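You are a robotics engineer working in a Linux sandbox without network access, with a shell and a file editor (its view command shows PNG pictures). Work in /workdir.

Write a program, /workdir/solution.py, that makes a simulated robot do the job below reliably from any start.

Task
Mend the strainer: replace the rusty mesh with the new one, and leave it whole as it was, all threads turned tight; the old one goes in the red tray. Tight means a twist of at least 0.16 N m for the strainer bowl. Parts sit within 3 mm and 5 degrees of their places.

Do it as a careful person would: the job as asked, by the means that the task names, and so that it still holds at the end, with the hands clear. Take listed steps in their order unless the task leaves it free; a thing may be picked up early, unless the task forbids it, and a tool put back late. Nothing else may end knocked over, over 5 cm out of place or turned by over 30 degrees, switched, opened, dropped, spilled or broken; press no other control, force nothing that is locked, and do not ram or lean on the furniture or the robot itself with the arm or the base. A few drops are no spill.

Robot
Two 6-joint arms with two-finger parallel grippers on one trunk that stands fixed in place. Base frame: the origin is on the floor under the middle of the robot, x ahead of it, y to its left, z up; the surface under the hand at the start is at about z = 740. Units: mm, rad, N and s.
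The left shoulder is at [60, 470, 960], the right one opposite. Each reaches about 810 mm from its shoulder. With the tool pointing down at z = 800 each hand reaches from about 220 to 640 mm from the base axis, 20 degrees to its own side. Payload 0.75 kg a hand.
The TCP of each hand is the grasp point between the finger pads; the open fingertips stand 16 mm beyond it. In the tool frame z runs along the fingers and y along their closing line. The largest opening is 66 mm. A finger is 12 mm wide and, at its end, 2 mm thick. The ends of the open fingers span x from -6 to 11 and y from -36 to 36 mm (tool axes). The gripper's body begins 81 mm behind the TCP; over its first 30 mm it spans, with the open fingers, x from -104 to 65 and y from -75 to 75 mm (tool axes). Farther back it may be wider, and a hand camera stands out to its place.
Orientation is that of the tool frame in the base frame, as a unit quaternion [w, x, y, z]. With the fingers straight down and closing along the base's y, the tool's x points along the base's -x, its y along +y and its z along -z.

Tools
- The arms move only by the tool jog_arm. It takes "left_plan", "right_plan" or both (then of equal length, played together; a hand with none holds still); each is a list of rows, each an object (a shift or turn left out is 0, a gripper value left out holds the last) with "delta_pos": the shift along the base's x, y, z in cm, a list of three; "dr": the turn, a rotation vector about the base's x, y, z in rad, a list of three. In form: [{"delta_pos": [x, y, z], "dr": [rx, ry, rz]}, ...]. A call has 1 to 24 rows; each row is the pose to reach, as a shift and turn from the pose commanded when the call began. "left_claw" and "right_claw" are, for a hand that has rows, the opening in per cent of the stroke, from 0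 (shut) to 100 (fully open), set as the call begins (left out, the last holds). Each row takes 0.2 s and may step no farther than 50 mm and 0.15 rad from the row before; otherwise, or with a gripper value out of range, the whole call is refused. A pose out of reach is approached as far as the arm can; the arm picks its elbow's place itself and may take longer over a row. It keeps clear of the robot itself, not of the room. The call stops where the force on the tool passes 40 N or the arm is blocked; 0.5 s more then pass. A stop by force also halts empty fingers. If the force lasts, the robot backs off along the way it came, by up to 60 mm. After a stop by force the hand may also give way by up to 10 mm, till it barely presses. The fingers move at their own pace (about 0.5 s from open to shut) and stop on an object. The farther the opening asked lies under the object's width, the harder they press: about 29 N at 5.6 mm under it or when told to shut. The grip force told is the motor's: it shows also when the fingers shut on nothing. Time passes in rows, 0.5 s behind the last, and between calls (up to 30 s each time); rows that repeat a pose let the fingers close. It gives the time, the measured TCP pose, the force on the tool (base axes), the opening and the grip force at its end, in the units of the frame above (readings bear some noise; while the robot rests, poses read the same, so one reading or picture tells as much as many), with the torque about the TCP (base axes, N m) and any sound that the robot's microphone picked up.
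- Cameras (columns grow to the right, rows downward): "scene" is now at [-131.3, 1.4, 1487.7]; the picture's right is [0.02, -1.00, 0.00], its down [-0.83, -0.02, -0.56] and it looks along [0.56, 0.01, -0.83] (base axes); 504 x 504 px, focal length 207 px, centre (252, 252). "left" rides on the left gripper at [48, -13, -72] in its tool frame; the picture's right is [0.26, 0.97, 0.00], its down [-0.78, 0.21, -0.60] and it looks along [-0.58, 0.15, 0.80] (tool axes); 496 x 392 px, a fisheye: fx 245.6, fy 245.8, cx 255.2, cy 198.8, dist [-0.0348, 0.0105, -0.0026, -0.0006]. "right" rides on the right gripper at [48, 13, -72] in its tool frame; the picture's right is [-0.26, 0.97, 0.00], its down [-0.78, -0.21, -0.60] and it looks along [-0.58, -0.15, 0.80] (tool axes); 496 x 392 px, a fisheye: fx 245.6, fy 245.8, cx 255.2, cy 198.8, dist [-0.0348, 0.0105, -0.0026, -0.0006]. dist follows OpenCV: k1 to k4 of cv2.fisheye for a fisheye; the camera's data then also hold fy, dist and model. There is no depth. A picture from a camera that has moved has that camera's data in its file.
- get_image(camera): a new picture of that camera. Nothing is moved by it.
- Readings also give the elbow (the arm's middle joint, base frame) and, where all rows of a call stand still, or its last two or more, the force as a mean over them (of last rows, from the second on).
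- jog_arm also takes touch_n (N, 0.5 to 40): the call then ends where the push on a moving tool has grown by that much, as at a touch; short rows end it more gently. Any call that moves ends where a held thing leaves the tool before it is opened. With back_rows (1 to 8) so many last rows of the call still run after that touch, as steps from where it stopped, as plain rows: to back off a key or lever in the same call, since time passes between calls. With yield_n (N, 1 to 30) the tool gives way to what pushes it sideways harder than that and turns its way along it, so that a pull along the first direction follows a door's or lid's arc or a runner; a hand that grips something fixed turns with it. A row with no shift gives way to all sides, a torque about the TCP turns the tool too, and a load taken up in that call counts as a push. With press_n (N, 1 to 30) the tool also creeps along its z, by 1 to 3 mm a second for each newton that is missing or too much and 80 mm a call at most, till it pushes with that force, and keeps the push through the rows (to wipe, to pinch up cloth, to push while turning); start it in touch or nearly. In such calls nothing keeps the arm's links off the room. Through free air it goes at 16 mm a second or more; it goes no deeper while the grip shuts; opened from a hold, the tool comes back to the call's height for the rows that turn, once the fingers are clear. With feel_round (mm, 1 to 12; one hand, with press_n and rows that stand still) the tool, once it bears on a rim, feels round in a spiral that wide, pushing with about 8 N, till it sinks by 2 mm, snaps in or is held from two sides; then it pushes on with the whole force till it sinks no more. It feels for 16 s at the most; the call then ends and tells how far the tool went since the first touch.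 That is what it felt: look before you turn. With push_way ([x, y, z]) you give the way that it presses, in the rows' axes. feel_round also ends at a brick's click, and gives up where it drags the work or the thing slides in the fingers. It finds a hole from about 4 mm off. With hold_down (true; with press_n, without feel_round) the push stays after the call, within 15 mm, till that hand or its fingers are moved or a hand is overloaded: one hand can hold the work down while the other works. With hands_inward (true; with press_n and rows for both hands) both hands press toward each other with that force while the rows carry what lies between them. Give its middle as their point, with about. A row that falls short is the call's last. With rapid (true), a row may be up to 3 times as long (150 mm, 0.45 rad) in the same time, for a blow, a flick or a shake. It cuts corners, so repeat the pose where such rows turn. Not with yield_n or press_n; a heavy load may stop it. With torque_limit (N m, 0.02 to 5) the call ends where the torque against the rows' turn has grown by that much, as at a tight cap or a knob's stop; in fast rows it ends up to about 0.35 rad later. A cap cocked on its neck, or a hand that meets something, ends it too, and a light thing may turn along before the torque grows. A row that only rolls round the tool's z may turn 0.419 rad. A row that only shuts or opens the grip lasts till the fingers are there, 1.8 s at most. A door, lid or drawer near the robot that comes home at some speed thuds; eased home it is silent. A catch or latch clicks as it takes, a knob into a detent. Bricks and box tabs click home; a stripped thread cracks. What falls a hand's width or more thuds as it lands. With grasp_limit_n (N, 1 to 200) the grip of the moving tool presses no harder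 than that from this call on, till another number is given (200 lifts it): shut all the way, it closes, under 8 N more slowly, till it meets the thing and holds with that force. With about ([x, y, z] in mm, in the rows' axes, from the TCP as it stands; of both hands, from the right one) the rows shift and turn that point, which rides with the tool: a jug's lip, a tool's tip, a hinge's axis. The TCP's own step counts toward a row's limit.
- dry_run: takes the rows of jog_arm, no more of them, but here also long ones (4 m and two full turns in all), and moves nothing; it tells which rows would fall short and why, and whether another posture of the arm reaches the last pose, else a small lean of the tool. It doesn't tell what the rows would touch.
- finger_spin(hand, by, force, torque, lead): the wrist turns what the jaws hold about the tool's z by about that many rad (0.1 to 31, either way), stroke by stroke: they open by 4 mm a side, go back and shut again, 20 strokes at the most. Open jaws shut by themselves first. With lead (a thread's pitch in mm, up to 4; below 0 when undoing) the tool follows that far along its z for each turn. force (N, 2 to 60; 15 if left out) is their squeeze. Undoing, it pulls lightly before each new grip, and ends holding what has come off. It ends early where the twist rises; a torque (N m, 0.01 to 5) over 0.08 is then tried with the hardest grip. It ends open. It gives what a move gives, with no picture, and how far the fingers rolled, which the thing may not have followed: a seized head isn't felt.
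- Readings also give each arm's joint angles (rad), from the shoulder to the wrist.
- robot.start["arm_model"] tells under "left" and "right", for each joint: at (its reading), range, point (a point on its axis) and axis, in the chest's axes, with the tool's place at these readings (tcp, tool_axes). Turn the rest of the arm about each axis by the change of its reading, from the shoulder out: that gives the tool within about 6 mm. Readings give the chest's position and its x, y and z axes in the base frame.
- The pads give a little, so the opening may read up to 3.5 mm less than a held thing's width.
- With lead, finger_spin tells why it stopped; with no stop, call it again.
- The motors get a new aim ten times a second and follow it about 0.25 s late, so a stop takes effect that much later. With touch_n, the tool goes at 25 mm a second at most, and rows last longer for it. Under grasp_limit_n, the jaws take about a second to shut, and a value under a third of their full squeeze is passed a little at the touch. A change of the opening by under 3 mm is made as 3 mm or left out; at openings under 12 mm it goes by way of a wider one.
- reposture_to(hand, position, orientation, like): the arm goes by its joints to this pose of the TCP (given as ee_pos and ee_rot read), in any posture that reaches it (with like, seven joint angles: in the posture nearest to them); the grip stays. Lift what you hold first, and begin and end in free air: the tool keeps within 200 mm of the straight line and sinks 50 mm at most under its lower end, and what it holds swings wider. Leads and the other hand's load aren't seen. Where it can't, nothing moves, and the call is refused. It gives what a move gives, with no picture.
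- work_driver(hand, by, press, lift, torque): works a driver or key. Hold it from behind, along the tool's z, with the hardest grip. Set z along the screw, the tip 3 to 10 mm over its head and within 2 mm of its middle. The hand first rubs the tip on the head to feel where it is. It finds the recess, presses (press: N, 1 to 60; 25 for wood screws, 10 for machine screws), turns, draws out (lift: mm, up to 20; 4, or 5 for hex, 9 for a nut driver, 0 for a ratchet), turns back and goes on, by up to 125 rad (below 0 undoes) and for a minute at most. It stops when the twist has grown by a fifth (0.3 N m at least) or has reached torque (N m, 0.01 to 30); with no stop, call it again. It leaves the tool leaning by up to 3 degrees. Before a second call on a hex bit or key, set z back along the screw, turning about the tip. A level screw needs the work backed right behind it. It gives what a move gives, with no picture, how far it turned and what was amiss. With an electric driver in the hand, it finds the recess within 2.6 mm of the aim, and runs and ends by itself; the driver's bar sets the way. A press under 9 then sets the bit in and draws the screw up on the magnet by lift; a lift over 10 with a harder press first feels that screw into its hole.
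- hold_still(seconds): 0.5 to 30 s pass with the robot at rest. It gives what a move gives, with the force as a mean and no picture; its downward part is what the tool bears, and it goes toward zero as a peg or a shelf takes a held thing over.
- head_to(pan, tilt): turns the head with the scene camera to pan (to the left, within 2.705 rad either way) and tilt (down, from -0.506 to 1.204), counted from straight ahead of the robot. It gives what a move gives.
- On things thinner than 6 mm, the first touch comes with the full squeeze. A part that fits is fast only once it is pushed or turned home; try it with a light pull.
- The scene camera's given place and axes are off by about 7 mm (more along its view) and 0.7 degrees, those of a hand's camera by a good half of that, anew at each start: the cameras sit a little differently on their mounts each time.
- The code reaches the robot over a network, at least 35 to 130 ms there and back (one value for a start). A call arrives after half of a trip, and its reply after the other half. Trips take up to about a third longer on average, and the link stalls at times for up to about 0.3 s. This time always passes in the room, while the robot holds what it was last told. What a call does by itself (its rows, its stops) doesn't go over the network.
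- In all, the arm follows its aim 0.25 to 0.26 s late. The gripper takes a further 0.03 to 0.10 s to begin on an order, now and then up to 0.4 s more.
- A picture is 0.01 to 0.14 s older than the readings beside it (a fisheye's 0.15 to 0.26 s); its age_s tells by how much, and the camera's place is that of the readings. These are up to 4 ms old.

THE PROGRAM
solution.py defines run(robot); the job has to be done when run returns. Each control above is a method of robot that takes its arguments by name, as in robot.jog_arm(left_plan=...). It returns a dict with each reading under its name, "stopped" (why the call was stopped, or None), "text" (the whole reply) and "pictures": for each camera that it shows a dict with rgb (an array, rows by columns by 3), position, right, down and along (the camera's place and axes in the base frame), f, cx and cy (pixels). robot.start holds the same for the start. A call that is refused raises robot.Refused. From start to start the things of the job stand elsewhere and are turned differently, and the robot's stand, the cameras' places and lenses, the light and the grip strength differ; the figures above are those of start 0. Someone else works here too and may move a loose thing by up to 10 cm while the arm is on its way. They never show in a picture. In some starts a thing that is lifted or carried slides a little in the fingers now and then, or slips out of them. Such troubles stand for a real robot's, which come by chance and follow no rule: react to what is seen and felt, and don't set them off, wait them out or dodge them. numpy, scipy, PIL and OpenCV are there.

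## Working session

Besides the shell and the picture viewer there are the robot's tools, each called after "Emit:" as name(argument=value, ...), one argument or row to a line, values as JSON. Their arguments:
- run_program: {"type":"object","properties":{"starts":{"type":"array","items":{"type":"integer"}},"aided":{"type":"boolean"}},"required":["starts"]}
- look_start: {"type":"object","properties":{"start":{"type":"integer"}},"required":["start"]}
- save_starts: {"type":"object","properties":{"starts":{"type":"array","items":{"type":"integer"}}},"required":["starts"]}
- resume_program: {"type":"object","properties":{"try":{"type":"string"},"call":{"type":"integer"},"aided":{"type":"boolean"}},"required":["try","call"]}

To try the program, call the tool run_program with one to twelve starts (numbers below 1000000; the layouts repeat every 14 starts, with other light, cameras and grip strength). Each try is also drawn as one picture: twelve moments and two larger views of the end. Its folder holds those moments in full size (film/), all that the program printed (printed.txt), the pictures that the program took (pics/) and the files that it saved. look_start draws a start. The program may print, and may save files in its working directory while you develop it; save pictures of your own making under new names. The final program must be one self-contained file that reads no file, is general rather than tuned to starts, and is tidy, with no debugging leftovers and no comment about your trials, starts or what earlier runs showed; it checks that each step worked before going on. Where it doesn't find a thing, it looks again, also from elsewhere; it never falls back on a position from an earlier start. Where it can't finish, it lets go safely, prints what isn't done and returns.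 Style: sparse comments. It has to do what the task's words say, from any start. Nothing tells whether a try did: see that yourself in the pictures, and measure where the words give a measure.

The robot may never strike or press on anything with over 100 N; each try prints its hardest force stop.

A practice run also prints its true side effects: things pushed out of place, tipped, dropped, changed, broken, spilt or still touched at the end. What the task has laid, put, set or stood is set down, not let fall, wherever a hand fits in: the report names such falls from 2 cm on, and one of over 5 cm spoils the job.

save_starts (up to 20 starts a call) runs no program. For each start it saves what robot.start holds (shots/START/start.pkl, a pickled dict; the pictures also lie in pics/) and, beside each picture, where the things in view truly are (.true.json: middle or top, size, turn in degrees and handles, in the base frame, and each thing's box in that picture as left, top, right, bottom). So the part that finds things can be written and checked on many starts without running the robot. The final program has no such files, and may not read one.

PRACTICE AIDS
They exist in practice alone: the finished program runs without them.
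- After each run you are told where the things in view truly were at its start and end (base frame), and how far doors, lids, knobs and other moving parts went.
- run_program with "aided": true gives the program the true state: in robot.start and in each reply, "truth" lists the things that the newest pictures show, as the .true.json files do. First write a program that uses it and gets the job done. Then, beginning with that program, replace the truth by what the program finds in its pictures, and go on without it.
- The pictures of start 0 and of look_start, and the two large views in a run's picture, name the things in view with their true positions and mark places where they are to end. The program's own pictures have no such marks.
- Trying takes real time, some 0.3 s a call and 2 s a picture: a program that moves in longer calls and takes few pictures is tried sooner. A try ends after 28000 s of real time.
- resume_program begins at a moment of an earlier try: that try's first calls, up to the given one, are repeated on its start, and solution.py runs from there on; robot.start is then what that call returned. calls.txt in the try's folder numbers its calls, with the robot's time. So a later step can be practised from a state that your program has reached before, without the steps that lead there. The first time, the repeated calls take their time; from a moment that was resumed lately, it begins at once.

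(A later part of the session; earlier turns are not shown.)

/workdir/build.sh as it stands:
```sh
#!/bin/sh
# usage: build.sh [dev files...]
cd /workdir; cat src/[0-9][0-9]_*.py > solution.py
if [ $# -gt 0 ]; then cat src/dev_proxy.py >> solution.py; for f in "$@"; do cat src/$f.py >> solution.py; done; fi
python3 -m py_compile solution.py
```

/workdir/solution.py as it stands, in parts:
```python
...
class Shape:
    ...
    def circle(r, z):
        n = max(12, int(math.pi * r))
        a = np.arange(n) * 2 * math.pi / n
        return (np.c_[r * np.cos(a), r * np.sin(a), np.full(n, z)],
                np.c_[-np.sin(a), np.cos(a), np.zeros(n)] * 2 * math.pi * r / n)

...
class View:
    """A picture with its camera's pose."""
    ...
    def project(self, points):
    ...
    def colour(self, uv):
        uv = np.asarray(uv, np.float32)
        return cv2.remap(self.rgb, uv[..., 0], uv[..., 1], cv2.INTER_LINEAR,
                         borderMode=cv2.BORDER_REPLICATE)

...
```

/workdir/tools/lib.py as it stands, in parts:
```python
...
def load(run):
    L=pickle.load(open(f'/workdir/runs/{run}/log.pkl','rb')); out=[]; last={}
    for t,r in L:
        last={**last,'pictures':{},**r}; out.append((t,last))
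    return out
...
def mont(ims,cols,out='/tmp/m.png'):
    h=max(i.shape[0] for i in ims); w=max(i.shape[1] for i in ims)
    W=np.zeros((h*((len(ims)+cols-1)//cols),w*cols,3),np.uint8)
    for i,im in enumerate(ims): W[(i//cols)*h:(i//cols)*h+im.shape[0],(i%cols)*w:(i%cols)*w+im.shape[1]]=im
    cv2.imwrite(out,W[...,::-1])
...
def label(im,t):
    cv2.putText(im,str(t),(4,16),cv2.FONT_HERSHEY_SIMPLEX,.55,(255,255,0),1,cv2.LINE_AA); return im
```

```bash
cd /workdir && cat src/30_shapes.py src/40_arm.py src/dev_proxy.py src/exp8.py
```

```text
# ---------------------------------------------------------------- the things (mm, from each one's foot)

def rectangle(a, b, z, x=0.0):
    return np.array([[x + a, b, z], [x - a, b, z], [x - a, -b, z], [x + a, -b, z]], float)


def box(low, high):
    return np.array(low, float), np.array(high, float)


SEAT, NECK_TOP, SPIGOT_TOP, ROD_TOP = 58.0, 67.0, 68.3, 119.0
BODY = Shape(rims=[(31, SEAT), (31, 24.5)], walls=[(31, 24.5, SEAT)],
             rings=[rectangle(84.6, 59.5, 16), rectangle(85, 60, 0),
                    rectangle(6.1, 21, 51, 46.7), rectangle(6.1, 21, 51, -46.7)],
             boxes=[box((-84.6, -59.5, 0), (84.6, 59.5, 16)), box((-58, -9, 28), (58, 9, 46)),
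                    box((56, -13, 24), (75, 13, 50)), box((-75, -13, 24), (-56, 13, 50)),
                    box((40.6, -21, 0), (52.8, 21, 51)), box((-52.8, -21, 0), (-40.6, 21, 51))])
BARE = BODY.carrying(Shape(rims=[(20.8, SEAT), (20.1, NECK_TOP), (11, SPIGOT_TOP), (3.96, ROD_TOP)],
                           walls=[(11, SEAT, SPIGOT_TOP), (3.96, SPIGOT_TOP, ROD_TOP)],
                           glass=[(20.1, SEAT, NECK_TOP)]))
TUBE = Shape(rims=[(15, 52.3), (11.55, 52.3), (15, 0)], walls=[(14.4, 0, 52.3)])
HAT = Shape(rims=[(15.05, 4.2), (15.05, 0), (8.7, 4.2), (8.3, 17)], walls=[(15.05, 0, 4.2), (8.7, 4.2, 16)])
SLEEVE = Shape(rims=[(29, 0), (29, 97.5), (27, 101), (10.4, 101), (10.3, 116)],
               walls=[(29, 0, 97.5), (10.4, 101, 115)], boxes=[box((-19, -19, 90), (19, 19, 101))])


# ---------------------------------------------------------------- the arms

class Link:
    """The robot, with its newest readings."""

    def __init__(self, robot):
        self.robot, self.readings = robot, dict(robot.start)

    def call(self, name, **arguments):
        reply = getattr(self.robot, name)(**arguments)
        self.readings.update(reply)
        return reply

    def picture(self, camera):
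        return self.call("get_image", camera=camera)["pictures"][camera]


class Arm:
    """One arm, moved in joint terms so that the play in its joints can be led."""

    JOINTS = [0, 1, 3, 4, 5, 6]
    PLAY = np.array([2.4, 11.3, 6.8, 2.6, 2.8, 1.7]) * 1e-3
    SAG = 4.4e-5
    STROKE = 66.0

    def __init__(self, link, side):
        self.link, self.side = link, side
        start = link.readings
        model = start["arm_model"][side]
        chest = np.array(start["chest position"], float)
        self.home = np.array(model["at"])[self.JOINTS]
        self.limits = np.array(model["range"])[self.JOINTS]
        self.pivots = np.array(model["point"])[self.JOINTS] + chest
        self.axes = unit(np.array(model["axis"], float)[self.JOINTS])
        u, _, v = np.linalg.svd(np.array(model["tool_axes"]).T)
        self.home_tool = pose(np.array(model["tcp"]) + chest, u @ v)
        self.shoulder = self.pivots[1]
        self.hand_length = np.linalg.norm(self.home_tool[:3, 3] - self.pivots[4])
        self.span = (np.linalg.norm(self.pivots[2] - self.pivots[1])
                     + np.linalg.norm(self.pivots[4] - self.pivots[2]))
        self.bias, self.offset, self.trim = np.zeros(6), np.zeros(3), np.zeros(6)
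        self.aim = self.hung(self.q)
        self.mount = inverse(self.reading()) @ View.given(start["pictures"][side])

    def forward(self, q):
        T, axes, pivots = np.eye(4), [], []
        for axis, pivot, R in zip(self.axes, self.pivots, turn(self.axes * (q - self.home)[:, None])):
            axes.append(T[:3, :3] @ axis)
            pivots.append(apply(T, pivot))
            T = T @ pose(pivot - R @ pivot, R)
        T = T @ self.home_tool
        return T, np.r_[np.cross(axes, T[:3, 3] - np.array(pivots)).T, np.array(axes).T]

    def solve(self, goal, q):
        """Joint angles near q for a tool pose, or None."""
        scale = np.array([1, 1, 1, 200, 200, 200.0])
        for _ in range(30):
            T, J = self.forward(q)
            miss = np.r_[goal[:3, 3] - T[:3, 3], turn_of(goal[:3, :3] @ T[:3, :3].T)] * scale
            if np.abs(miss).max() < 0.02:
                return q
            J = J * scale[:, None]
            step = np.linalg.solve(J.T @ J + 4 * np.eye(6), J.T @ miss)
            q = q + step / max(1, np.abs(step).max() / 0.4)
        return None

    def reading(self):
        w, x, y, z = self.link.readings[self.side + "_ee_rot"]
        return pose(self.link.readings[self.side + "_ee_pos"], Rotation.from_quat([x, y, z, w]).as_matrix())

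    @property
    def q(self):
        coarse = np.array(self.link.readings[self.side + "_joint angles"])[self.JOINTS]
        fine = self.solve(self.reading(), coarse)
        return coarse if fine is None else fine

    def tool_at(self, q):
        return shifted(self.forward(q + self.bias)[0], self.offset)

    @property
    def tool(self):
        return self.tool_at(self.q)

    @property
    def width(self):
        return self.link.readings[self.side + "_grip_width"]

    def outward(self, p):
        return bearing(p - self.shoulder)

    def slack(self, T):
        """How much farther the wrist could be from the shoulder."""
        wrist = T[:3, 3] - self.hand_length * T[:3, 2] - self.offset
        return self.span - np.linalg.norm(wrist - self.shoulder)

    def calibrate(self, sightings):
        """Fit the joints' errors to sightings (joint readings, pose in the camera) of one upright thing."""
        spread = np.array([0.015, 0.02, 0.025, 0.045, 0.03, 0.03, 6, 6, 12, 1e3, 1e3])
        weights = np.array([1, 1, 1, 100, 100])
        x = np.zeros(11)
        for _ in range(4):
            rows, misses = [np.diag(1 / spread)], [-x / spread]
            for q, seen in sightings:
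                T, J = self.forward(q + x[:6])
                thing = T @ self.mount @ seen
                point, axis = apply(thing, 100 * Z), thing[:3, 2]
                row = np.zeros((5, 11))
                row[:3, :6] = J[:3] + np.cross(J[3:].T, point - T[:3, 3]).T
                row[3:, :6] = np.cross(J[3:].T, axis).T[:2]
                row[:3, 6:9], row[:2, 9:] = np.eye(3), -np.eye(2)
                rows.append(row * weights[:, None])
                misses.append(np.r_[np.r_[x[9:], TABLE + 100] - point - x[6:9], -axis[:2]] * weights)
            x += np.linalg.lstsq(np.concatenate(rows), np.concatenate(misses), rcond=None)[0]
        self.bias, self.offset = x[:6], x[6:9]
        return np.abs(misses[1:]).max()

    def route(self, goals, step=30.0, start=None):
        """Joint readings along straight lines through the goals, or None if out of reach."""
        q = (self.q if start is None else start) + self.bias
        T, path = self.forward(q)[0], []
        for goal in goals:
            goal = shifted(goal, -self.offset)
            shift, twist = goal[:3, 3] - T[:3, 3], turn_of(goal[:3, :3] @ T[:3, :3].T)
            n = max(1, math.ceil(np.linalg.norm(shift) / step), math.ceil(np.linalg.norm(twist) / 0.1))
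            for k in range(1, n + 1):
                q = self.solve(pose(T[:3, 3] + shift * k / n, turn(twist * k / n) @ T[:3, :3]), q)
                if q is None or np.any(q - self.bias < self.limits[:, 0]) or np.any(q - self.bias > self.limits[:, 1]):
                    return None
                path.append(q - self.bias)
            T = goal
        return path

    def hung(self, q):
        """The aim at which the joints hang at q, amid their play."""
        return q + self.trim + np.array([0, self.SAG * self.forward(q)[1][2, 1], 0, 0, 0, 0])

    def send(self, aims, **options):
        """Command a series of joint aims; returns why the call was stopped, if it was."""
        rows = [self.forward(self.aim)[0]]
        for T in (self.forward(aim)[0] for aim in aims):
            last = rows[-1]
            shift, twist = T[:3, 3] - last[:3, 3], turn_of(T[:3, :3] @ last[:3, :3].T)
            rolls = np.linalg.norm(shift) < 1e-3 and np.linalg.norm(np.cross(twist, T[:3, 2])) < 1e-4
            n = max(1, math.ceil(np.linalg.norm(shift) / 48),
                    math.ceil(np.linalg.norm(twist) / (0.41 if rolls else 0.14)))
            rows += [pose(last[:3, 3] + shift * k / n, turn(twist * k / n) @ last[:3, :3]) for k in range(1, n + 1)]
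        for first in range(0, len(rows) - 1, 24):
            base = rows[first]
            plan = [{"delta_pos": ((T[:3, 3] - base[:3, 3]) / 10).tolist(),
                     "dr": turn_of(T[:3, :3] @ base[:3, :3].T).tolist()} for T in rows[first + 1:first + 25]]
            reply = self.link.call("jog_arm", **{self.side + "_plan": plan}, **options)
            if reply["stopped"]:
                self.aim = self.hung(self.q)
                return reply["stopped"]
        self.aim = aims[-1]
        return None

    def follow(self, path, free=True, rest=2, **options):
        """Run through joint readings, each joint led by its play in the way it has to go.

        After a move in free air, what is missed is taken into the trim.
        """
        q = self.q
        moving = np.abs(np.array(path) - q).max(0) > 7e-4
        path = [np.where(moving, goal, q) for goal in path]
        last = path[-1] - (path[-2] if len(path) > 1 else q)
        if rest and np.abs(last).max() > 0.02:
            path[-1:] = [path[-1] - 0.35 * last, path[-1] - 0.08 * last, path[-1]]
        lead, aims = self.aim - self.hung(q), []
        for goal in path:
            way = np.clip((goal - q) / 3e-4, -1, 1)
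            new = np.clip(lead + np.abs(way) * (np.sign(way) * self.PLAY - lead), -self.PLAY, self.PLAY)
            if not aims and np.abs(new - lead).max() > 0.006:
                aims.append(self.hung(q) + new)
            q, lead = goal, new
            aims.append(self.hung(q) + lead)
        stopped = self.send(aims + aims[-1:] * rest, **options)
        if free and rest and not stopped:
            self.trim += np.clip(q - self.q, -0.01, 0.01)
        return stopped

    def move(self, *goals, step=30.0, **options):
        path = self.route(goals, step)
        if path is None:
            raise Trouble(f"the {self.side} arm cannot reach {np.round(goals[-1][:3, 3])}")
        return self.follow(path, **options)

    def miss(self, goal, point=(0, 0, 0)):
        return apply(goal, point) - apply(self.tool, point)

    def relax(self):
        """Aim at where the joints are, so that they push neither way."""
        self.send([self.hung(self.q)])

    def roll(self, by, pace=0.4, **options):
        n = math.ceil(abs(by) / pace)
        return self.send([self.aim + np.eye(6)[5] * by * k / n for k in range(1, n + 1)], **options)

    def grip(self, width, force=200, rows=2):
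        claw = float(np.clip(100 * width / self.STROKE, 0, 100))
        self.link.call("jog_arm", **{self.side + "_plan": [{}] * rows, self.side + "_claw": claw},
                       grasp_limit_n=force)
        return self.width

    def look(self):
        view = View(self.link.picture(self.side), self.tool @ self.mount)
        mask_fingers(view, self.tool, self.width)
        return view


# ======== dev only ========
import pickle, time, traceback
np.set_printoptions(precision=1, suppress=True, linewidth=200)
REPLAY = None
class Proxy:
    def __init__(s, robot):
        s._r = robot; s.start = robot.start; s.Refused = robot.Refused; s.truth = {}; s.old = []
        if REPLAY:
            old = pickle.load(open(f'/workdir/runs/{REPLAY[0]}/log.pkl', 'rb'))[:REPLAY[1] + 1]
            for n, r in old:
                for p in r.get('pictures', {}).values(): p['rgb'] = cv2.imdecode(p['rgb'], cv2.IMREAD_COLOR)
            s.start = old[0][1]; s.old = old[1:]
        s.log = [('start', s.start)]
        s._note(s.start)
    def _note(s, r):
        for t in r.get('truth') or []: s.truth[t['name']] = t
    def __getattr__(s, name):
        f = getattr(s._r, name)
        def g(**kw):
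            if s.old:
                n, r = s.old.pop(0); assert n == name, (len(s.log), n, name)
                if not s.old: print('--- live from here ---')
            else: r = f(**kw); r['_call'] = (name, kw)
            s._note(r); s.log.append((name, r)); return r
        return g
    def save(s):
        out = []
        for n, r in s.log:
            r = dict(r); r['pictures'] = {k: {**p, 'rgb': cv2.imencode('.png', np.asarray(p['rgb']))[1]} for k, p in (r.get('pictures') or {}).items()}
            out.append((n, r))
        pickle.dump(out, open('log.pkl', 'wb'))
    def at(s, name): return np.array(s.truth[name]['centre'])
    def say(s, *a): print(f'[{len(s.log) - 1}]', *a)
def run(robot):
    robot = Proxy(robot)
    try: body(robot)
    finally: robot.save()
HEAD = Shape(rims=[(30.5, SEAT)], walls=[(30.5, 24, SEAT)],
             rings=[rectangle(85, 60, 12), rectangle(85, 60, 0)],
             boxes=[box((-85, -60, 0), (85, 60, 12)), box((-80, -14, 20), (80, 14, 52)),
                    box((44, -22, 0), (58, 22, 56)), box((-58, -22, 0), (-44, 22, 56))])
COVER = Shape(rims=[(28.8, 0), (28.8, 98), (27, 102), (10, 116)],
              walls=[(28.8, 0, 98), (27, 98, 102), (10, 102, 116)])

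REPLAY = ('011_start0', 237)
WHOLE = HEAD.carrying(COVER, SEAT)
def find(view, shape, T, radius=25, height=60, spread=(.06, .06, .06, 15, 15, 12), blockers=()):
    c = sweep(view, shape, [shifted(T, dz * Z) for dz in ((-10, 0, 10) if radius > 12 else (0,))], radius, height, blockers)
    f = max((refine(view, shape, G, spread, blockers=blockers, blur=5) for G in c), key=lambda f: f.score)
    return refine(view, shape, f.T, spread, blockers=blockers, blur=2)
def body(robot):
    link = Link(robot); L, R = Arm(link, 'left'), Arm(link, 'right')
    h = robot.truth['strainer head']; H = pose([*h['centre'][:2], TABLE], turn(math.radians(h['yaw']) * Z))
    y0 = R.outward(H[:3, 3]); top = apply(H, 174 * Z)
    yl = L.outward(top)
    L.move(pose(top - 190 * heading(yl) - 30 * Z, attitude(yl, .5)))
    pics = []
    for dy, t, back, up in [(0, .1, 130, 20), (.9, .2, 70, 40), (-.9, .2, 70, 40), (0, .3, 40, 35)]:
        G = pose(top - back * heading(y0 + dy) + up * Z, attitude(y0 + dy, t))
        R.move(G); robot.say('miss', R.miss(G))
        pics.append((R.q, link.picture('right')))
    R.mount, ok = find_mount([p for q, p in pics], R.mount, R.width)
    S = []
    for q, p in pics:
        v = View(p, R.tool_at(q) @ R.mount); mask_fingers(v, R.tool_at(q), R.width)
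        f = find(v, WHOLE, H, 30, 100); S.append((q, inverse(v.T) @ f.T)); robot.say(f.p, round(f.score, 2))
    robot.say('cal', R.calibrate(S), R.bias * 1e3, R.offset)
    H = R.tool_at(S[-1][0]) @ R.mount @ S[-1][1]; robot.say('H', H[:3, 3], H[:3, 2] * 100)
    def tool_on(H, z, tilt, point):
        A = turn(between(Z, H[:3, 2])) @ attitude(y0, tilt)
        return pose(apply(H, z * Z) - A @ point, A)
    def settle(G, **kw):
        e = []
        for k in range(4):
            R.move(G, **kw); e.append(R.miss(G))
            if np.linalg.norm(e[-1]) < .6: break
        robot.say('settle', *e)
    G = tool_on(H, 58 + 106, .3, [3, 0, 16])
    R.grip(45); settle(shifted(G, 25 * Z)); H = find(R.look(), WHOLE, H, 8, 100).T; robot.say('H', H[:3, 3], H[:3, 2] * 100)
    G = tool_on(H, 58 + 106, .3, [3, 0, 16]); settle(G, step=10)
    robot.say('grip', R.grip(0), R.miss(G)); R.look()
    held = inverse(R.tool) @ H @ pose(SEAT * Z)
    for dz in (30, 65, 110):
        R.move(shifted(G, dz * H[:3, 2]), step=8, free=False); robot.say('lift', R.miss(shifted(G, dz * H[:3, 2])), link.readings['right_ft_force'])
    link.picture('left'); robot.say(robot.truth['strainer head'], robot.truth['strainer cover'])
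    spot = np.array([580, -250, TABLE]); y2 = R.outward(spot)
    D = pose(spot, turn((y2 - y0) * Z) @ turn(between(H[:3, 2], Z)) @ H[:3, :3]) @ inverse(held)
    R.move(shifted(D, 168 * Z), shifted(D, 20 * Z)); R.look()
    for dz in (8, 5, 2, -1, -4, -7):
        R.move(shifted(D, dz * Z), step=6, free=dz > 4); m = R.miss(shifted(D, dz * Z)); robot.say('down', dz, m, link.readings['right_ft_force'])
        if m[2] < -2: break
    R.grip(45); R.move(shifted(R.tool, 40 * Z)); R.look(); robot.say(robot.truth['strainer cover'])
    R.grip(66)
    G = tool_on(H, 128, 0, [0, 0, 0])
    R.move(shifted(R.tool, 80 * Z), shifted(G, 60 * Z)); settle(shifted(G, 45 * Z))
    f = find(R.look(), HEAD, H, 8, 30); H = f.T; robot.say('H', H[:3, 3], H[:3, 2] * 100, f.score)
    G = tool_on(H, 128, 0, [0, 0, 0]); settle(G, step=10); R.look()
    robot.say('grip', R.grip(0), R.miss(G)); R.look(); link.picture('left'); robot.say(robot.truth['strainer head'], robot.truth['strainer bowl'])
    def state(tag):
        link.picture('left'); h, b = robot.truth['strainer head'], robot.truth['strainer bowl']; r = link.readings
        robot.say(tag, 'miss', R.miss(G), 'q6 %.3f lag %.3f' % (R.q[5], R.aim[5] - R.q[5]), r['right_ft_force'], r['right_moment'], r['right_grip_width'], 'head', h['centre'], h['yaw'], 'bowl', b['centre'], b['yaw'], b['tilt'], r['stopped'], [v for k, v in r.items() if 'sound' in k])
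    R.grip(60); R.relax(); R.roll(2.6 - R.q[5]); state('wound'); R.grip(0); state('gripped')
    for k in range(4): R.roll(-.08); state('roll')
    for k in range(3):
        for j in range(3 if k == 0 else 4): R.roll(-1.3 - .3 * (k == 0)); state('roll')
        p = R.tool; R.move(shifted(p, 5 * Z), free=False); state('pull'); 
        if R.tool[2, 3] - p[2, 3] > 3.5: break
        R.relax(); R.grip(60); R.roll(2.6 - R.q[5]); R.grip(0); state('gripped')
    for k in range(3):
        for j in range(4): R.roll(-1.3); state('roll')
        R.relax(); R.grip(60); R.roll(2.6 - R.q[5]); R.grip(0); state('gripped')
    R.grip(60); R.relax(); R.roll(0 - R.q[5]); R.grip(0); state('gripped'); R.look()
    def tr(*names): robot.say(*[(n, robot.truth[n]['centre'], robot.truth[n]['yaw'], robot.truth[n]['tilt']) for n in names])
    def park(held_T, spot, lift):
        held = inverse(R.tool) @ held_T; y2 = R.outward(spot)
        D = pose(spot, turn((y2 - y0) * Z) @ turn(between(held_T[:3, 2], Z)) @ held_T[:3, :3]) @ inverse(held)
        return D
    def put(D, high, width):
        R.move(shifted(D, high * Z), shifted(D, 20 * Z)); R.look()
        for dz in (6, 2, -2, -6):
            R.move(shifted(D, dz * Z), step=6, free=dz > 4); m = R.miss(shifted(D, dz * Z)); robot.say('down', dz, m)
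            if m[2] < -2.5: break
        R.relax(); R.grip(width); R.move(shifted(R.tool, 50 * Z)); R.look()
    H = find(R.look(), HEAD, H, 8, 30).T; robot.say('H', H[:3, 3], H[:3, 2] * 100)
    G = R.tool; D = park(pose(G[:3, 3] - 70 * Z), np.array([500, -250, TABLE]), 0)
    for dz in (10, 40, 80):
        R.move(shifted(G, dz * Z), step=8, free=False); robot.say('lift', R.miss(shifted(G, dz * Z))); R.look(); link.picture('left'); tr('strainer head', 'strainer bowl', 'mesh keeper')
    put(D, 140, 66); tr('strainer bowl')
    R.move(shifted(R.tool, 110 * Z))
    for z, t, back in ((150, .6, 60), (170, 0, 30), (150, .3, 0)):
        R.move(shifted(tool_on(H, z, t, [3, 0, 16]), -back * heading(y0))); f = find(R.look(), HEAD, H, 8, 30); robot.say('H', f.p, f.axis * 100, f.score)
    H = f.T; R.grip(40)
    G = tool_on(H, 116.5, .3, [3, 0, 16]); settle(shifted(G, 14 * Z)); R.look(); settle(G); R.look()
    robot.say('grip', R.grip(0), R.miss(G)); R.look(); tr('strainer head', 'mesh keeper')
    D = park(H @ pose(110 * Z), np.array([540, -190, TABLE]), 0); G = R.tool
    for dz in (4, 8, 14, 30):
        R.move(shifted(G, dz * Z), step=4, free=False); robot.say('lift', R.miss(shifted(G, dz * Z)), link.readings['right_ft_force']); link.picture('left'); tr('strainer head', 'mesh keeper', 'rusty mesh')
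    R.look(); put(D, 150, 40); tr('mesh keeper'); R.move(shifted(R.tool, 110 * Z)); R.grip(50)
    for z, t, back in ((150, .6, 60), (170, 0, 30), (140, .3, 0)):
        R.move(shifted(tool_on(H, z, t, [3, 0, 16]), -back * heading(y0))); f = find(R.look(), HEAD, H, 8, 30); robot.say('H', f.p, f.axis * 100, f.score)
    H = f.T; G = tool_on(H, 92, .3, [3, 0, 16]); settle(G); R.look()
    robot.say('grip', R.grip(0), R.miss(G)); R.look(); tr('strainer head', 'rusty mesh')
    t = np.array(robot.truth['scrap']['top']); D = park(H @ pose(SEAT * Z), t + [9, 3, 0], 0); G = R.tool
    for dz in (5, 12, 40, 75):
        R.move(shifted(G, dz * Z), step=6, free=False); robot.say('lift', R.miss(shifted(G, dz * Z)), link.readings['right_ft_force']); R.look(); link.picture('left'); tr('strainer head', 'rusty mesh')
    np.set_printoptions(precision=1)
    grasp = inverse(G) @ H @ pose(SEAT * Z)
    def measure(part, grasp, shape, H):
        v = R.look(); T = R.tool
        p = refine(v, part, T @ grasp, [.05, .05, 1e-3, 2, 2, 2], blur=5)
        h = find(v, shape, H, 8, 60, blockers=[(part, p.T)])
        rel = inverse(h.T) @ p.T; g = inverse(T) @ p.T; out = turn(-y0 * Z)
        robot.say('  rel', out @ h.T[:3, :3] @ rel[:3, 3], 'tilt', np.degrees(out @ h.T[:3, :3] @ rel[:3, 2])[:2], 'grasp', g[:3, 3], np.degrees(g[:3, 2]), 'H', h.p, 'sc %.2f %.2f' % (p.score, h.score), link.readings['right_ft_force'])
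        return g, h.T, rel
    def over(H, grasp, z, off=(0, 0)):
        P = R.tool @ grasp
        return pose(apply(H, z * Z) + turn(y0 * Z) @ np.r_[off, 0], turn(between(P[:3, 2], H[:3, 2])) @ P[:3, :3]) @ inverse(grasp)
    def go(G, free=True, **kw):
        t = R.trim.copy(); R.move(G, free=free, **kw); R.trim = (R.trim + t) / 2
    grasp, H, rel = measure(TUBE, grasp, BARE, H)
    go(over(H, grasp, 124)); grasp, H, rel = measure(TUBE, grasp, BARE, H)
    for off, how in (((0, 0), ''), ((0, 0), ''), ((1.5, 0), 'dither'), ((0, -2), 'dither'), ((-2, 1), 'feel')):
        robot.say('=== try', off, how)
        go(over(H, grasp, 78, off), step=10); grasp, H, rel = measure(TUBE, grasp, BARE, H)
        go(over(H, grasp, 73, off)); grasp, H, rel = measure(TUBE, grasp, BARE, H)
        G = over(H, grasp, 64, off); go(G, False, step=3); measure(TUBE, grasp, BARE, H); tr('strainer head', 'rusty mesh')
        if R.miss(G)[2] < -2.5:
            if how == 'feel':
                r = link.call('jog_arm', right_plan=[{}] * 2, press_n=8, feel_round=4, push_way=[0, 0, -1]); robot.say(r['stopped'], {k: v for k, v in r.items() if not k.startswith(('left', 'chest', 'text', 'truth', 'pict', '_'))})
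                measure(TUBE, grasp, BARE, H); tr('strainer head', 'rusty mesh'); R.grip(45); robot.say(R.tool[:3, 3]); link.call('hold_still', seconds=1); robot.say(R.tool[:3, 3]); break
            for rad in (1.5, 3, 4.5):
                J = R.forward(R.q)[1]; M = np.linalg.inv(J[:2, 3:5]); a0 = R.aim
                for half in (0, 1):
                    R.send([a0 + np.r_[0, 0, 0, M @ (rad * heading(a)[:2]), 0] for a in np.arange(1, 5) * math.pi / 4 + half * math.pi]); robot.say('dither', rad, R.miss(G), link.readings['right_ft_force'])
                R.send([a0]); robot.say('dither', rad, R.miss(G))
                if R.miss(G)[2] > -2: break
        G = over(H, grasp, 55); go(G, False, step=3); robot.say('home', R.miss(G)); grasp, H, rel = measure(TUBE, grasp, BARE, H); tr('strainer head', 'rusty mesh')
        go(over(H, grasp, 95), step=8)
```

```bash
cd /workdir && cat tools/lib.py tools/dl.py && cat tools/dims.py && ls shots | tr '\n' ' ' && ls shots/0 shots/0/pics && cat shots/0/pics/*scene*.true.json | head -c 3500
```

```text
import pickle, math, sys
import numpy as np, cv2
from scipy.spatial.transform import Rotation as Rot
from scipy.optimize import least_squares
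sys.path.insert(0,'/workdir/src')
from dev_base import mat, rotv, tool, DOWN
def load(run):
    L=pickle.load(open(f'/workdir/runs/{run}/log.pkl','rb')); out=[]; last={}
    for t,r in L:
        last={**last,'pictures':{},**r}; out.append((t,last))
    return out
def camR(p): 
    M=np.array([p['right'],p['down'],p['along']]).T
    u,_,v=np.linalg.svd(M); return u@v
def proj(p,X,R=None,t=None):
    R=camR(p) if R is None else R; t=np.array(p['position']) if t is None else t
    q=(np.asarray(X,float)-t)@R
    if 'dist' in p:
        r=np.hypot(q[...,0],q[...,1])+1e-12; th=np.arctan2(r,q[...,2]); k=p['dist']; t2=th*th
        d=th*(1+t2*(k[0]+t2*(k[1]+t2*(k[2]+t2*k[3]))))/r
        return np.stack([p['cx']+p['f']*q[...,0]*d,p['cy']+p['fy']*q[...,1]*d],-1)
    return np.stack([p['cx']+p['f']*q[...,0]/q[...,2],p['cy']+p['f']*q[...,1]/q[...,2]],-1)
def ray(p,uv):
    uv=np.asarray(uv,float)
    x=(uv[...,0]-p['cx'])/p['f']; y=(uv[...,1]-p['cy'])/p.get('fy',p['f'])
    if 'dist' in p:
        d=np.hypot(x,y)+1e-12; th=d.copy(); k=p['dist']
        for i in range(8):
            t2=th*th; th=d/(1+t2*(k[0]+t2*(k[1]+t2*(k[2]+t2*k[3]))))
        return np.stack([np.sin(th)*x/d,np.sin(th)*y/d,np.cos(th)],-1)
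    v=np.stack([x,y,np.ones_like(x)],-1); return v/np.linalg.norm(v,axis=-1,keepdims=True)
def circ(c,r,n=60):
    a=np.linspace(0,2*np.pi,n); return np.array(c)+r*np.stack([np.cos(a),np.sin(a),0*a],1)
def rect(c,yaw,sx,sy,n=15):
    P=np.array([[1,1,0],[-1,1,0],[-1,-1,0],[1,-1,0],[1,1,0]])*[sx/2,sy/2,0]
    P=np.concatenate([np.linspace(P[i],P[i+1],n) for i in range(4)])
    return P@rotv([0,0,yaw]).T+c
def up(p,s=3): return cv2.resize(np.ascontiguousarray(p['rgb']),None,fx=s,fy=s,interpolation=cv2.INTER_CUBIC)
def line(im,uv,col,s=3):
    cv2.polylines(im,[np.round(((uv+.5)*s-.5)*16).astype(np.int32)],False,col,1,cv2.LINE_AA,4)
def dots(im,uv,col,s=3,r=1):
    for q in np.reshape(uv,(-1,2)):
        if np.all(np.abs(q)<5000): cv2.circle(im,tuple(np.round(((q+.5)*s-.5)*16).astype(int).tolist()),int(r*16),col,-1,cv2.LINE_AA,4)
def mont(ims,cols,out='/tmp/m.png'):
    h=max(i.shape[0] for i in ims); w=max(i.shape[1] for i in ims)
    W=np.zeros((h*((len(ims)+cols-1)//cols),w*cols,3),np.uint8)
    for i,im in enumerate(ims): W[(i//cols)*h:(i//cols)*h+im.shape[0],(i%cols)*w:(i%cols)*w+im.shape[1]]=im
    cv2.imwrite(out,W[...,::-1])
def pics(log,cam):
    return [(i,r,r['pictures'][cam]) for i,(t,r) in enumerate(log) if cam in r.get('pictures',{})]
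def label(im,t):
    cv2.putText(im,str(t),(4,16),cv2.FONT_HERSHEY_SIMPLEX,.55,(255,255,0),1,cv2.LINE_AA); return im
import pickle, sys, cv2, numpy as np
sys.path.insert(0,'/workdir'); 
np.set_printoptions(precision=2, suppress=True, linewidth=200)
def load(run):
    L=pickle.load(open(f'/workdir/runs/{run}/log.pkl','rb'))
    for n,r in L:
        for k,p in (r.get('pictures') or {}).items():
            if p['rgb'].ndim<3: p['rgb']=cv2.imdecode(p['rgb'],cv2.IMREAD_COLOR)
    return L
class Fake:
    def __init__(s,start): s.start=start
import sys; sys.path.insert(0,'/workdir/tools')
from dl import *
from solution import *
from lib import mont,label,dots
def run_views(run,want=None):
    """all hand views of a log, camera pose by raw readings + finger mount"""
    L=load(run); link=Link(Fake(L[0][1])); arms={s:Arm(link,s) for s in ('left','right')}; raw=[]
    for i,(n,r) in enumerate(L):
        link.readings.update(r)
        if n=='get_image':
            for s in arms:
                if s in r['pictures']: raw.append((i,s,r['pictures'][s],arms[s].q,arms[s].width,{t['name']:t for t in r.get('truth') or []}))
    for s,A in arms.items():
        P=[p for i,k,p,q,w,t in raw if k==s and w>65][:4]
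        if P: A.mount=find_mount(P,A.mount,66.)[0]
    V={}
    for i,s,p,q,w,t in raw:
        if want is not None and i not in want: continue
        T=arms[s].forward(q)[0]; v=View(p,T@arms[s].mount); v.q=q; v.tool=T; v.width=w; v.truth=t; v.side=s; mask_fingers(v,T,w); V[i]=v
    return V,arms
def truth_pose(t): return pose([*t['centre'][:2],t['foot_top_z'][0]],turn(math.radians(t['yaw'])*Z))
def find(view, shape, T, radius=25, height=60, spread=(.06, .06, .06, 15, 15, 12), blockers=()):
    c = sweep(view, shape, [shifted(T, dz * Z) for dz in ((-10, 0, 10) if radius > 12 else (0,))], radius, height, blockers)
    f = max((refine(view, shape, G, spread, blockers=blockers, blur=5) for G in c), key=lambda f: f.score)
    return refine(view, shape, f.T, spread, blockers=blockers, blur=2)
def draw(v,shape,T,s=2,blockers=(),box=None):
    im=cv2.resize(np.ascontiguousarray(v.lens['rgb']),None,fx=s,fy=s,interpolation=cv2.INTER_CUBIC)
    uv=v.outline(shape,T,blockers)[1]; dots(im,uv,(0,255,255),s,.8)
    if box is not None: uv=v.project(apply(T,np.array(box)))
    if not len(uv): return im
    lo=np.maximum(uv.min(0)-8,0)*s; hi=(uv.max(0)+8)*s
    return im[int(lo[1]):int(hi[1]),int(lo[0]):int(hi[0])].copy()
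def all_points(shape,eye):
    h=shape.hides; shape.hides=lambda e,p,m:np.zeros(len(p),bool)
    out=shape.edges(eye); del shape.hides; return out
def bundle(items,dims,free,sigmas=(2,2,1.3,1.3,.9,.9,.7,.7),prior=.3):
    """items: [view, make(dims)->Shape, T, blockers]"""
    dims=dict(dims); d0=dict(dims); nf=len(free)
    for sg in sigmas:
        N=6*len(items)+nf; H=np.zeros((N,N)); g=np.zeros(N); cache={}
        for n,it in enumerate(items):
            v,make,T,bl=it
            if make not in cache: cache[make]=(make(dims),[make({**dims,f:dims[f]+1e-4}) for f in free])
            f0=v.lens.setdefault('f0',(v.lens['f'],v.lens['fy'])); k=1+dims.get('f'+v.side[0],0)/100; v.lens['f'],v.lens['fy']=f0[0]*k,f0[1]*k
            S,Ss=cache[make]; eye=apply(inverse(T),v.eye); P,steps=all_points(S,eye)
            W=apply(T,P); uv=v.project(W); al=(v.project(apply(T,P+.05*steps))-uv)/.05
            ok=~S.hides(eye,P,-.3)&v.shows(uv)
            for o,at in bl: ok&=~o.hides(apply(inverse(at),v.eye),apply(inverse(at),W),1.)
            nr=(unit(al)[:,::-1]*[-1,1])[ok]; wt=np.minimum(np.linalg.norm(al,axis=1)/4,1.5)[ok]; W=W[ok]; uv=uv[ok]
            mv=[np.cross(T[:3,k],W-T[:3,3]) for k in range(3)]+list(np.eye(3))
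            for S2 in Ss:
                P2=all_points(S2,eye)[0]; mv.append(((P2-P)[ok]/1e-4)@T[:3,:3].T if len(P2)==len(P) else 0*W)
            J=np.stack([((v.project(W+1e-3*m)-uv)*nr).sum(1)/1e-3 for m in mv],1)
            if 'f'+v.side[0] in free: J[:,6+free.index('f'+v.side[0])]=((uv-[v.lens['cx'],v.lens['cy']])*nr).sum(1)/100
            off,st=v.crossings(uv,nr,math.ceil(3*sg)); like=st*np.exp(-.5*(off/sg)**2); sh=like/(like.sum(1,keepdims=True)+.25)*wt[:,None]
            idx=np.r_[6*n:6*n+6,N-nf:N]; H[np.ix_(idx,idx)]+=J.T@(J*sh.sum(1)[:,None]); g[idx]+=J.T@(sh*off).sum(1)
            H[idx[:6],idx[:6]]+=[400,400,400,.01,.01,.01]
        H[range(N-nf,N),range(N-nf,N)]+=prior; g[N-nf:]-=prior*np.array([dims[f]-d0[f] for f in free])
        dx=np.linalg.solve(H,g)*1.3
        for n,it in enumerate(items): it[2]=pose(it[2][:3,3]+dx[6*n+3:6*n+6],it[2][:3,:3]@turn(dx[6*n:6*n+3]))
        for k,f in enumerate(free): dims[f]+=dx[N-nf+k]
    sd=.3*np.sqrt(np.diag(np.linalg.inv(H))[N-nf:])
    print(' '.join(f'{f}={dims[f]:.2f}({s:.2f})' for f,s in zip(free,sd)))
    return dims
D=dict(fr=0,fl=0,a0=85,b0=60,mw=14.8,nb=20.4,a=85,b=60,pz=14,br=31.2,bz0=20,seat=58,nr=20.2,ni=19,nz=66,sr=11,sz=68,rr=4,rz=119,cx0=41,cx1=53,cy=21.5,cz=51,
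       mr=15,mi=11.7,mh=52,kr=15.2,kf=4,kb=8.8,kh=17,kc=8.4,kcz=1.)
def body_(d):
    cl=[np.array([[s*d['cx0'],d['cy'],d['cz']],[s*d['cx1'],d['cy'],d['cz']],[s*d['cx1'],-d['cy'],d['cz']],[s*d['cx0'],-d['cy'],d['cz']]]) for s in (-1,1)]
    return Shape(rims=[(d['br'],d['seat']),(d['br'],d['bz0'])],walls=[(d['br'],d['bz0'],d['seat'])],rings=[rectangle(d['a'],d['b'],d['pz']),rectangle(d['a0'],d['b0'],0)]+cl,
      boxes=[box((-d['a'],-d['b'],0),(d['a'],d['b'],d['pz'])),box((-58,-9,28),(58,9,46)),box((56,-13,24),(73,13,50)),box((-73,-13,24),(-56,13,50)),box((d['cx0'],-d['cy'],0),(d['cx1'],d['cy'],d['cz'])),box((-d['cx1'],-d['cy'],0),(-d['cx0'],d['cy'],d['cz']))])
def bare(d): return body_(d).carrying(Shape(rims=[(d['nb'],d['seat']),(d['nr'],d['nz']),(d['sr'],d['sz']),(d['rr'],d['rz'])],walls=[(d['sr'],d['seat'],d['sz']),(d['rr'],d['sz'],d['rz'])],glass=[(d['nr'],d['seat'],d['nz'])]))
def mesh(d): return Shape(rims=[(d['mr'],d['mh']),(d['mi'],d['mh'])],walls=[(d['mw'],0,d['mh'])])
def keeper(d): return Shape(rims=[(d['kr'],d['kf']),(d['kr'],0),(d['kb'],d['kf']),(d['kc'],d['kh'])],walls=[(d['kr'],0,d['kf']),(d['kb'],d['kf'],d['kh']-d['kcz'])])
def meshed(d): return bare(d).carrying(mesh(d),d['seat'])
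def kept(d): return meshed(d).carrying(keeper(d),d['seat']+d['mh'])
if __name__=='__main__':
    groups={bare:(249,251,253,255,257,259,260),meshed:(214,216,218,223,225),kept:(178,180,182,188,191,193)}
    V,arms=run_views('011_start0',[i for g in groups.values() for i in g]); items=[]
    for make,ids in groups.items():
        for i in ids:
            v=V[i]; f=find(v,make(D),truth_pose(v.truth['strainer head']),25,60); items.append([v,make,f.T,()])
    free=[k for k in D if k not in('kcz','seat','mr','mh','rz','kh','ni','fl')]
    d=bundle(items,D,free,(2,2,2,1.3,1.3,1.3,1.3)+(.9,)*10+(.7,)*8)
    d=bundle(items,d,[k for k in D if k not in('kcz','seat','mr','ni','fl')],(.9,)*8+(.7,)*8)
    d['fr']=0; d=bundle(items,d,[k for k in D if k not in('kcz','seat','mr','ni','fl','fr')],(.9,)*8+(.7,)*8)
0 1 10 1003 1004 1005 1006 1007 1008 1009 1010 1011 11 12 13 14 15 16 17 2 21 3 31 4 45 5 6 7 8 9 shots/0:
pics
start.pkl

shots/0/pics:
000_left.json
000_left.png
000_left.true.json
000_right.json
000_right.png
000_right.true.json
000_scene.json
000_scene.png
000_scene.true.json
{"time_s": 0.0, "things": [{"name": "strainer head", "centre": [438.0, -96.0, 799.0], "size": [170.0, 120.0, 119.0], "yaw": -75.0, "tilt": 0, "foot_top_z": [740.0, 859.0], "box": [258, 227, 302, 256]}, {"name": "new mesh", "centre": [422.0, 277.0, 774.0], "size": [30.0, 30.0, 52.0], "yaw": 112.0, "tilt": 0, "foot_top_z": [748.0, 800.0], "box": [190, 233, 200, 245]}, {"name": "strainer cover", "centre": [438.0, -96.0, 856.0], "size": [58.0, 58.0, 116.0], "yaw": -75.0, "tilt": 0, "foot_top_z": [798.0, 914.0], "box": [273, 213, 290, 240]}, {"name": "scrap", "top": [426.0, -339.0, 744.0], "size": [124.0, 104.0], "yaw": -69.0}, {"name": "strainer board", "centre": [460.0, 268.0, 744.0], "size": [200.0, 240.0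, 8.0], "yaw": -100.0, "tilt": 0, "foot_top_z": [740.0, 748.0], "box": [169, 215, 228, 262]}, {"name": "red tray", "centre": [426.0, -339.0, 755.0], "size": [130.0, 110.0, 30.0], "yaw": -69.0, "tilt": 0, "foot_top_z": [740.0, 770.0], "box": [315, 230, 354, 258]}]}
```

View /workdir/start0/pics/000_scene.png

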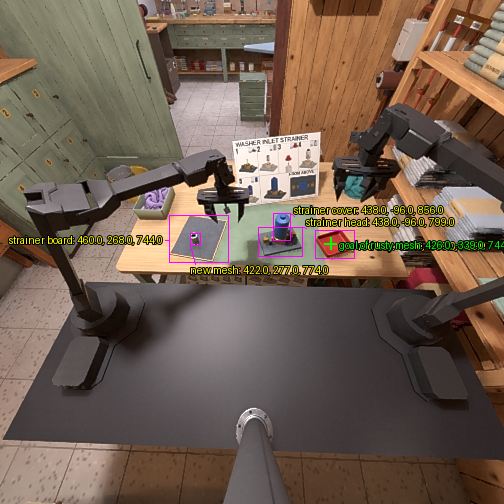

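```bash
cd /workdir && cat > /tmp/a.py <<'E'
import sys; sys.path.insert(0,'/workdir/tools')
import json,pickle,numpy as np,cv2
from lib import mont,label
ims=[]
for s in range(14):
    T={}
    for c in ('left','right','scene'):
        for t in json.load(open(f'shots/{s}/pics/000_{c}.true.json'))['things']: T[t['name']]=t
    st=pickle.load(open(f'shots/{s}/start.pkl','rb'))
    f=lambda n:(T[n]['centre'][:2],T[n]['yaw']) if n in T else None
    print(s,'head',f('strainer head'),'tray',f('red tray'),'board',f('strainer board'),'mesh',f('new mesh'),[n for n in T if n not in('strainer head','red tray','strainer board','new mesh','scrap','strainer cover')],'L',np.round(st['left_ee_pos']),'R',np.round(st['right_ee_pos']),st['head pan, tilt'], round(st['pictures']['scene']['f']))
    im=st['pictures']['scene']['rgb'][140:300,110:410]
    ims.append(label(cv2.resize(np.ascontiguousarray(im),None,fx=1.7,fy=1.7,interpolation=cv2.INTER_CUBIC),s))
mont(ims,3)
E
python3 /tmp/a.py
```

```text
0 head ([438.0, -96.0], -75.0) tray ([426.0, -339.0], -69.0) board ([460.0, 268.0], -100.0) mesh ([422.0, 277.0], 112.0) [] L [337. 104. 998.] R [ 329. -258. 1105.] [0.019, 0.976] 207
1 head ([497.0, -147.0], -165.0) tray ([419.0, -397.0], -71.0) board ([500.0, 189.0], -89.0) mesh ([519.0, 122.0], 180.0) [] L [ 285.   42. 1040.] R [ 335. -250. 1096.] [-0.271, 0.827] 237
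2 head ([384.0, -101.0], -143.0) tray ([376.0, -346.0], -76.0) board ([466.0, 267.0], -88.0) mesh ([358.0, 218.0], 162.0) [] L [ 344.   76. 1020.] R [ 364. -319. 1073.] [0.007, 0.944] 212
3 head ([392.0, -11.0], -121.0) tray ([351.0, -342.0], -57.0) board ([438.0, 260.0], -82.0) mesh ([288.0, 210.0], -82.0) [] L [339.  97. 998.] R [ 320. -148. 1047.] [-0.314, 1.107] 210
4 head ([382.0, -98.0], -92.0) tray ([266.0, -345.0], -82.0) board ([291.0, 231.0], -72.0) mesh ([252.0, 197.0], 95.0) ['teal t-shirt', 'banded pack of pillowcases', 'leaflet'] L [ 286.   30. 1072.] R [ 424. -392. 1033.] [-0.126, 0.906] 194
5 head ([359.0, -150.0], -45.0) tray ([403.0, -370.0], -100.0) board ([462.0, 190.0], -80.0) mesh ([373.0, 214.0], 71.0) [] L [ 288.   -3. 1037.] R [ 360. -328. 1129.] [-0.091, 0.988] 188
6 head ([438.0, -94.0], -123.0) tray ([307.0, -320.0], -92.0) board ([479.0, 244.0], -88.0) mesh ([432.0, 219.0], -54.0) ['leaflet'] L [341.  89. 997.] R [ 409. -324. 1032.] [0.002, 0.831] 206
7 head ([493.0, -66.0], -149.0) tray ([384.0, -363.0], -111.0) board ([476.0, 253.0], -75.0) mesh ([424.0, 264.0], -14.0) [] L [ 335.  110. 1025.] R [ 302. -184. 1108.] [-0.112, 1.012] 224
8 head ([377.0, -51.0], -38.0) tray ([385.0, -307.0], -100.0) board ([439.0, 258.0], -69.0) mesh ([412.0, 267.0], 146.0) [] L [ 345.   71. 1037.] R [ 357. -216. 1025.] [-0.15, 0.969] 237
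9 head ([443.0, -48.0], -118.0) tray ([453.0, -400.0], -103.0) board ([524.0, 196.0], -91.0) mesh ([411.0, 213.0], 141.0) [] L [ 277.   84. 1061.] R [ 366. -199. 1026.] [-0.073, 0.997] 235
10 head ([370.0, -13.0], -114.0) tray ([419.0, -372.0], -61.0) board ([396.0, 234.0], -101.0) mesh ([373.0, 277.0], 6.0) [] L [ 265.  115. 1085.] R [ 362. -208. 1037.] [-0.215, 0.86] 189
11 head ([391.0, -60.0], -116.0) tray ([290.0, -352.0], -94.0) board ([346.0, 236.0], -82.0) mesh ([356.0, 167.0], 12.0) ['leaflet'] L [339.  96. 998.] R [ 334. -252. 1076.] [-0.07, 0.899] 198
12 head ([305.0, -24.0], -96.0) tray ([317.0, -357.0], -52.0) board ([363.0, 238.0], -88.0) mesh ([263.0, 169.0], 140.0) ['leaflet'] L [343.  78. 998.] R [ 313. -163. 1053.] [-0.054, 1.051] 202
13 head ([499.0, -131.0], -59.0) tray ([468.0, -418.0], -59.0) board ([457.0, 138.0], -92.0) mesh ([403.0, 60.0], -58.0) [] L [348.  47. 998.] R [ 388. -380. 1020.] [-0.271, 0.977] 248
```

View /tmp/m.png

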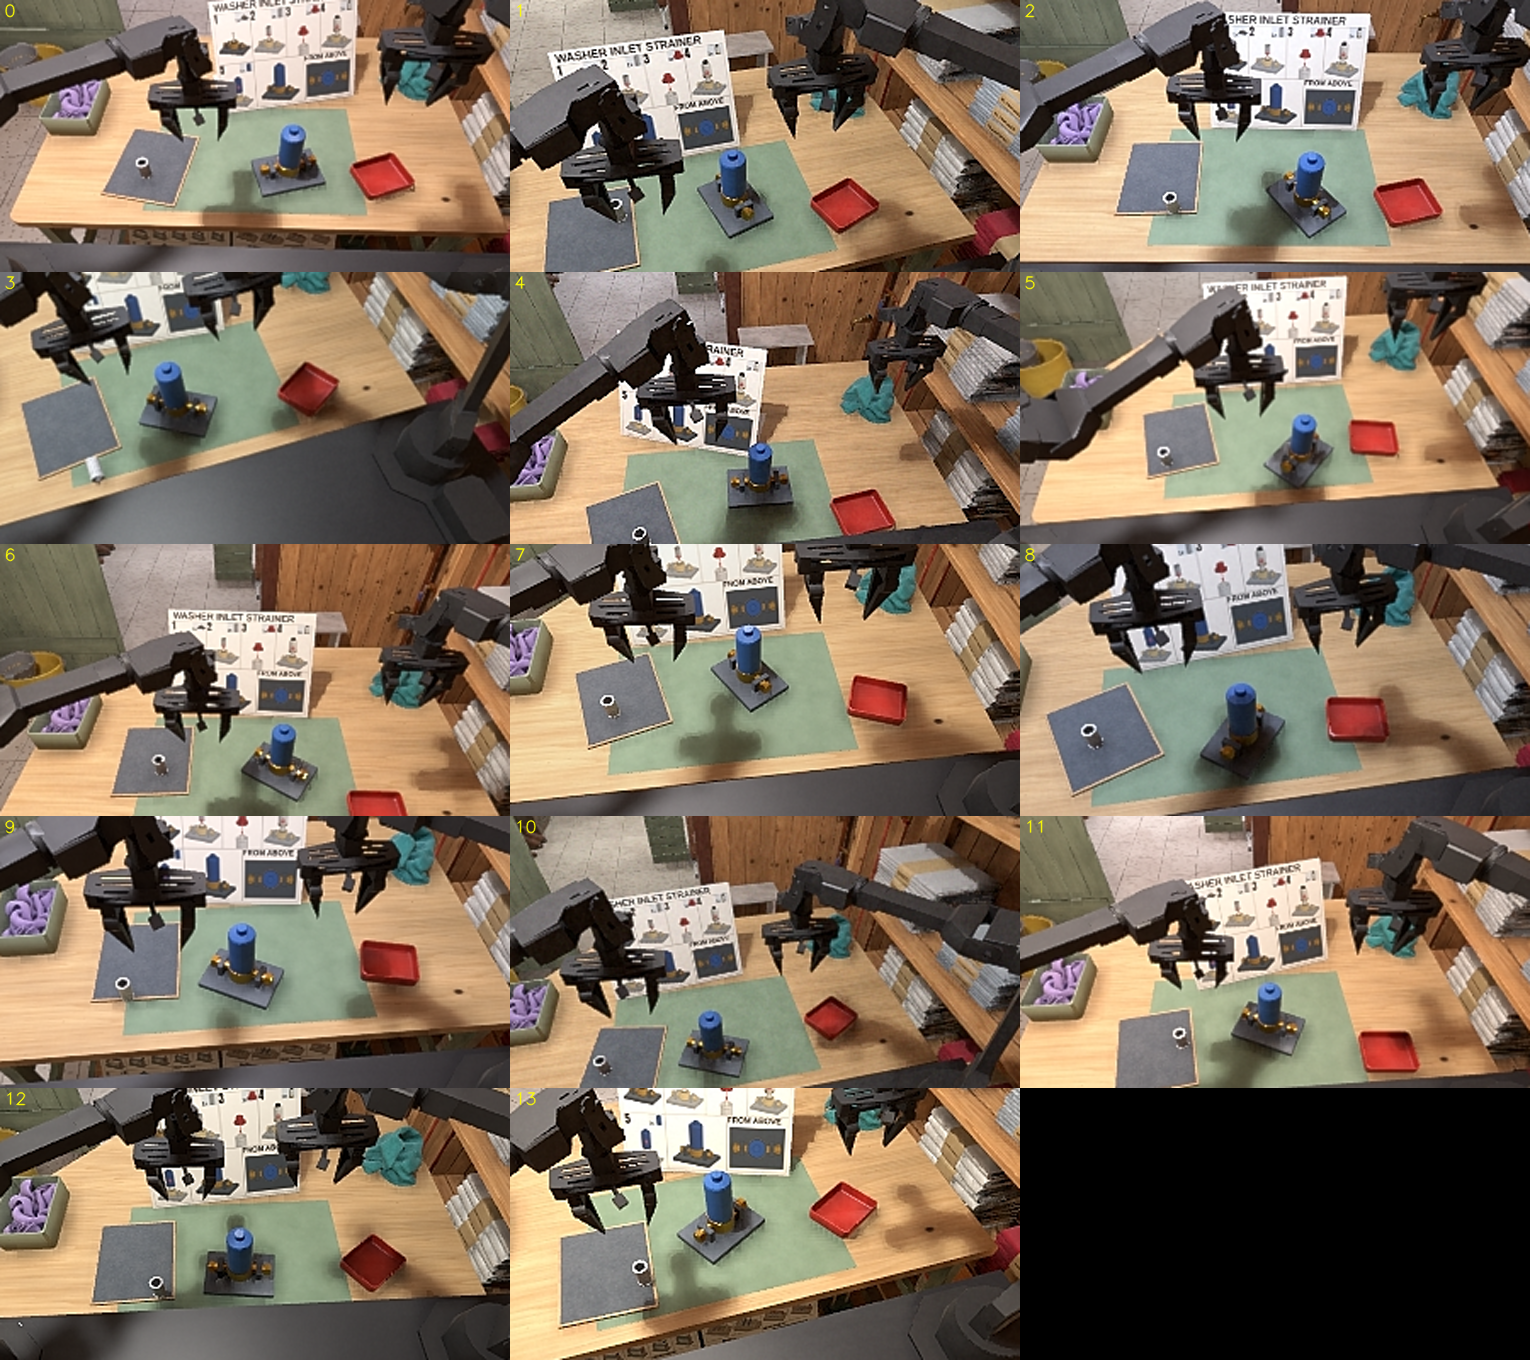

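```bash
cd /workdir && ./build.sh && cat > /tmp/a.py <<'E'
import sys; sys.path.insert(0,'/workdir/tools'); sys.path.insert(0,'/workdir')
import json,pickle,numpy as np,cv2
from lib import mont,label
from solution import *
ims=[]
k=2.6
for s in range(14):
    st=pickle.load(open(f'shots/{s}/start.pkl','rb'))
    v=View(st['pictures']['scene'])
    xs=np.arange(850,50,-k); ys=np.arange(500,-750,-k)
    P=np.stack(np.broadcast_arrays(xs[:,None],ys[None],740.),-1)
    im=v.colour(v.project(P)).clip(0,255).astype(np.uint8)
    px=lambda x,y:(int((500-y)/k),int((850-x)/k))
    for x in range(100,900,100):
        for y in range(-700,500,100): cv2.circle(im,px(x,y),1,(0,0,255),-1)
    cv2.drawMarker(im,px(400,0),(0,0,255),cv2.MARKER_CROSS,8)
    for r in (250,590):
        cv2.circle(im,px(60,-470),int(r/k),(255,255,255),1); cv2.circle(im,px(60,470),int(r/k),(255,255,0),1)
    ims.append(label(im,s))
mont(ims,3)
E
python3 /tmp/a.py
```

```text
(no output)
```

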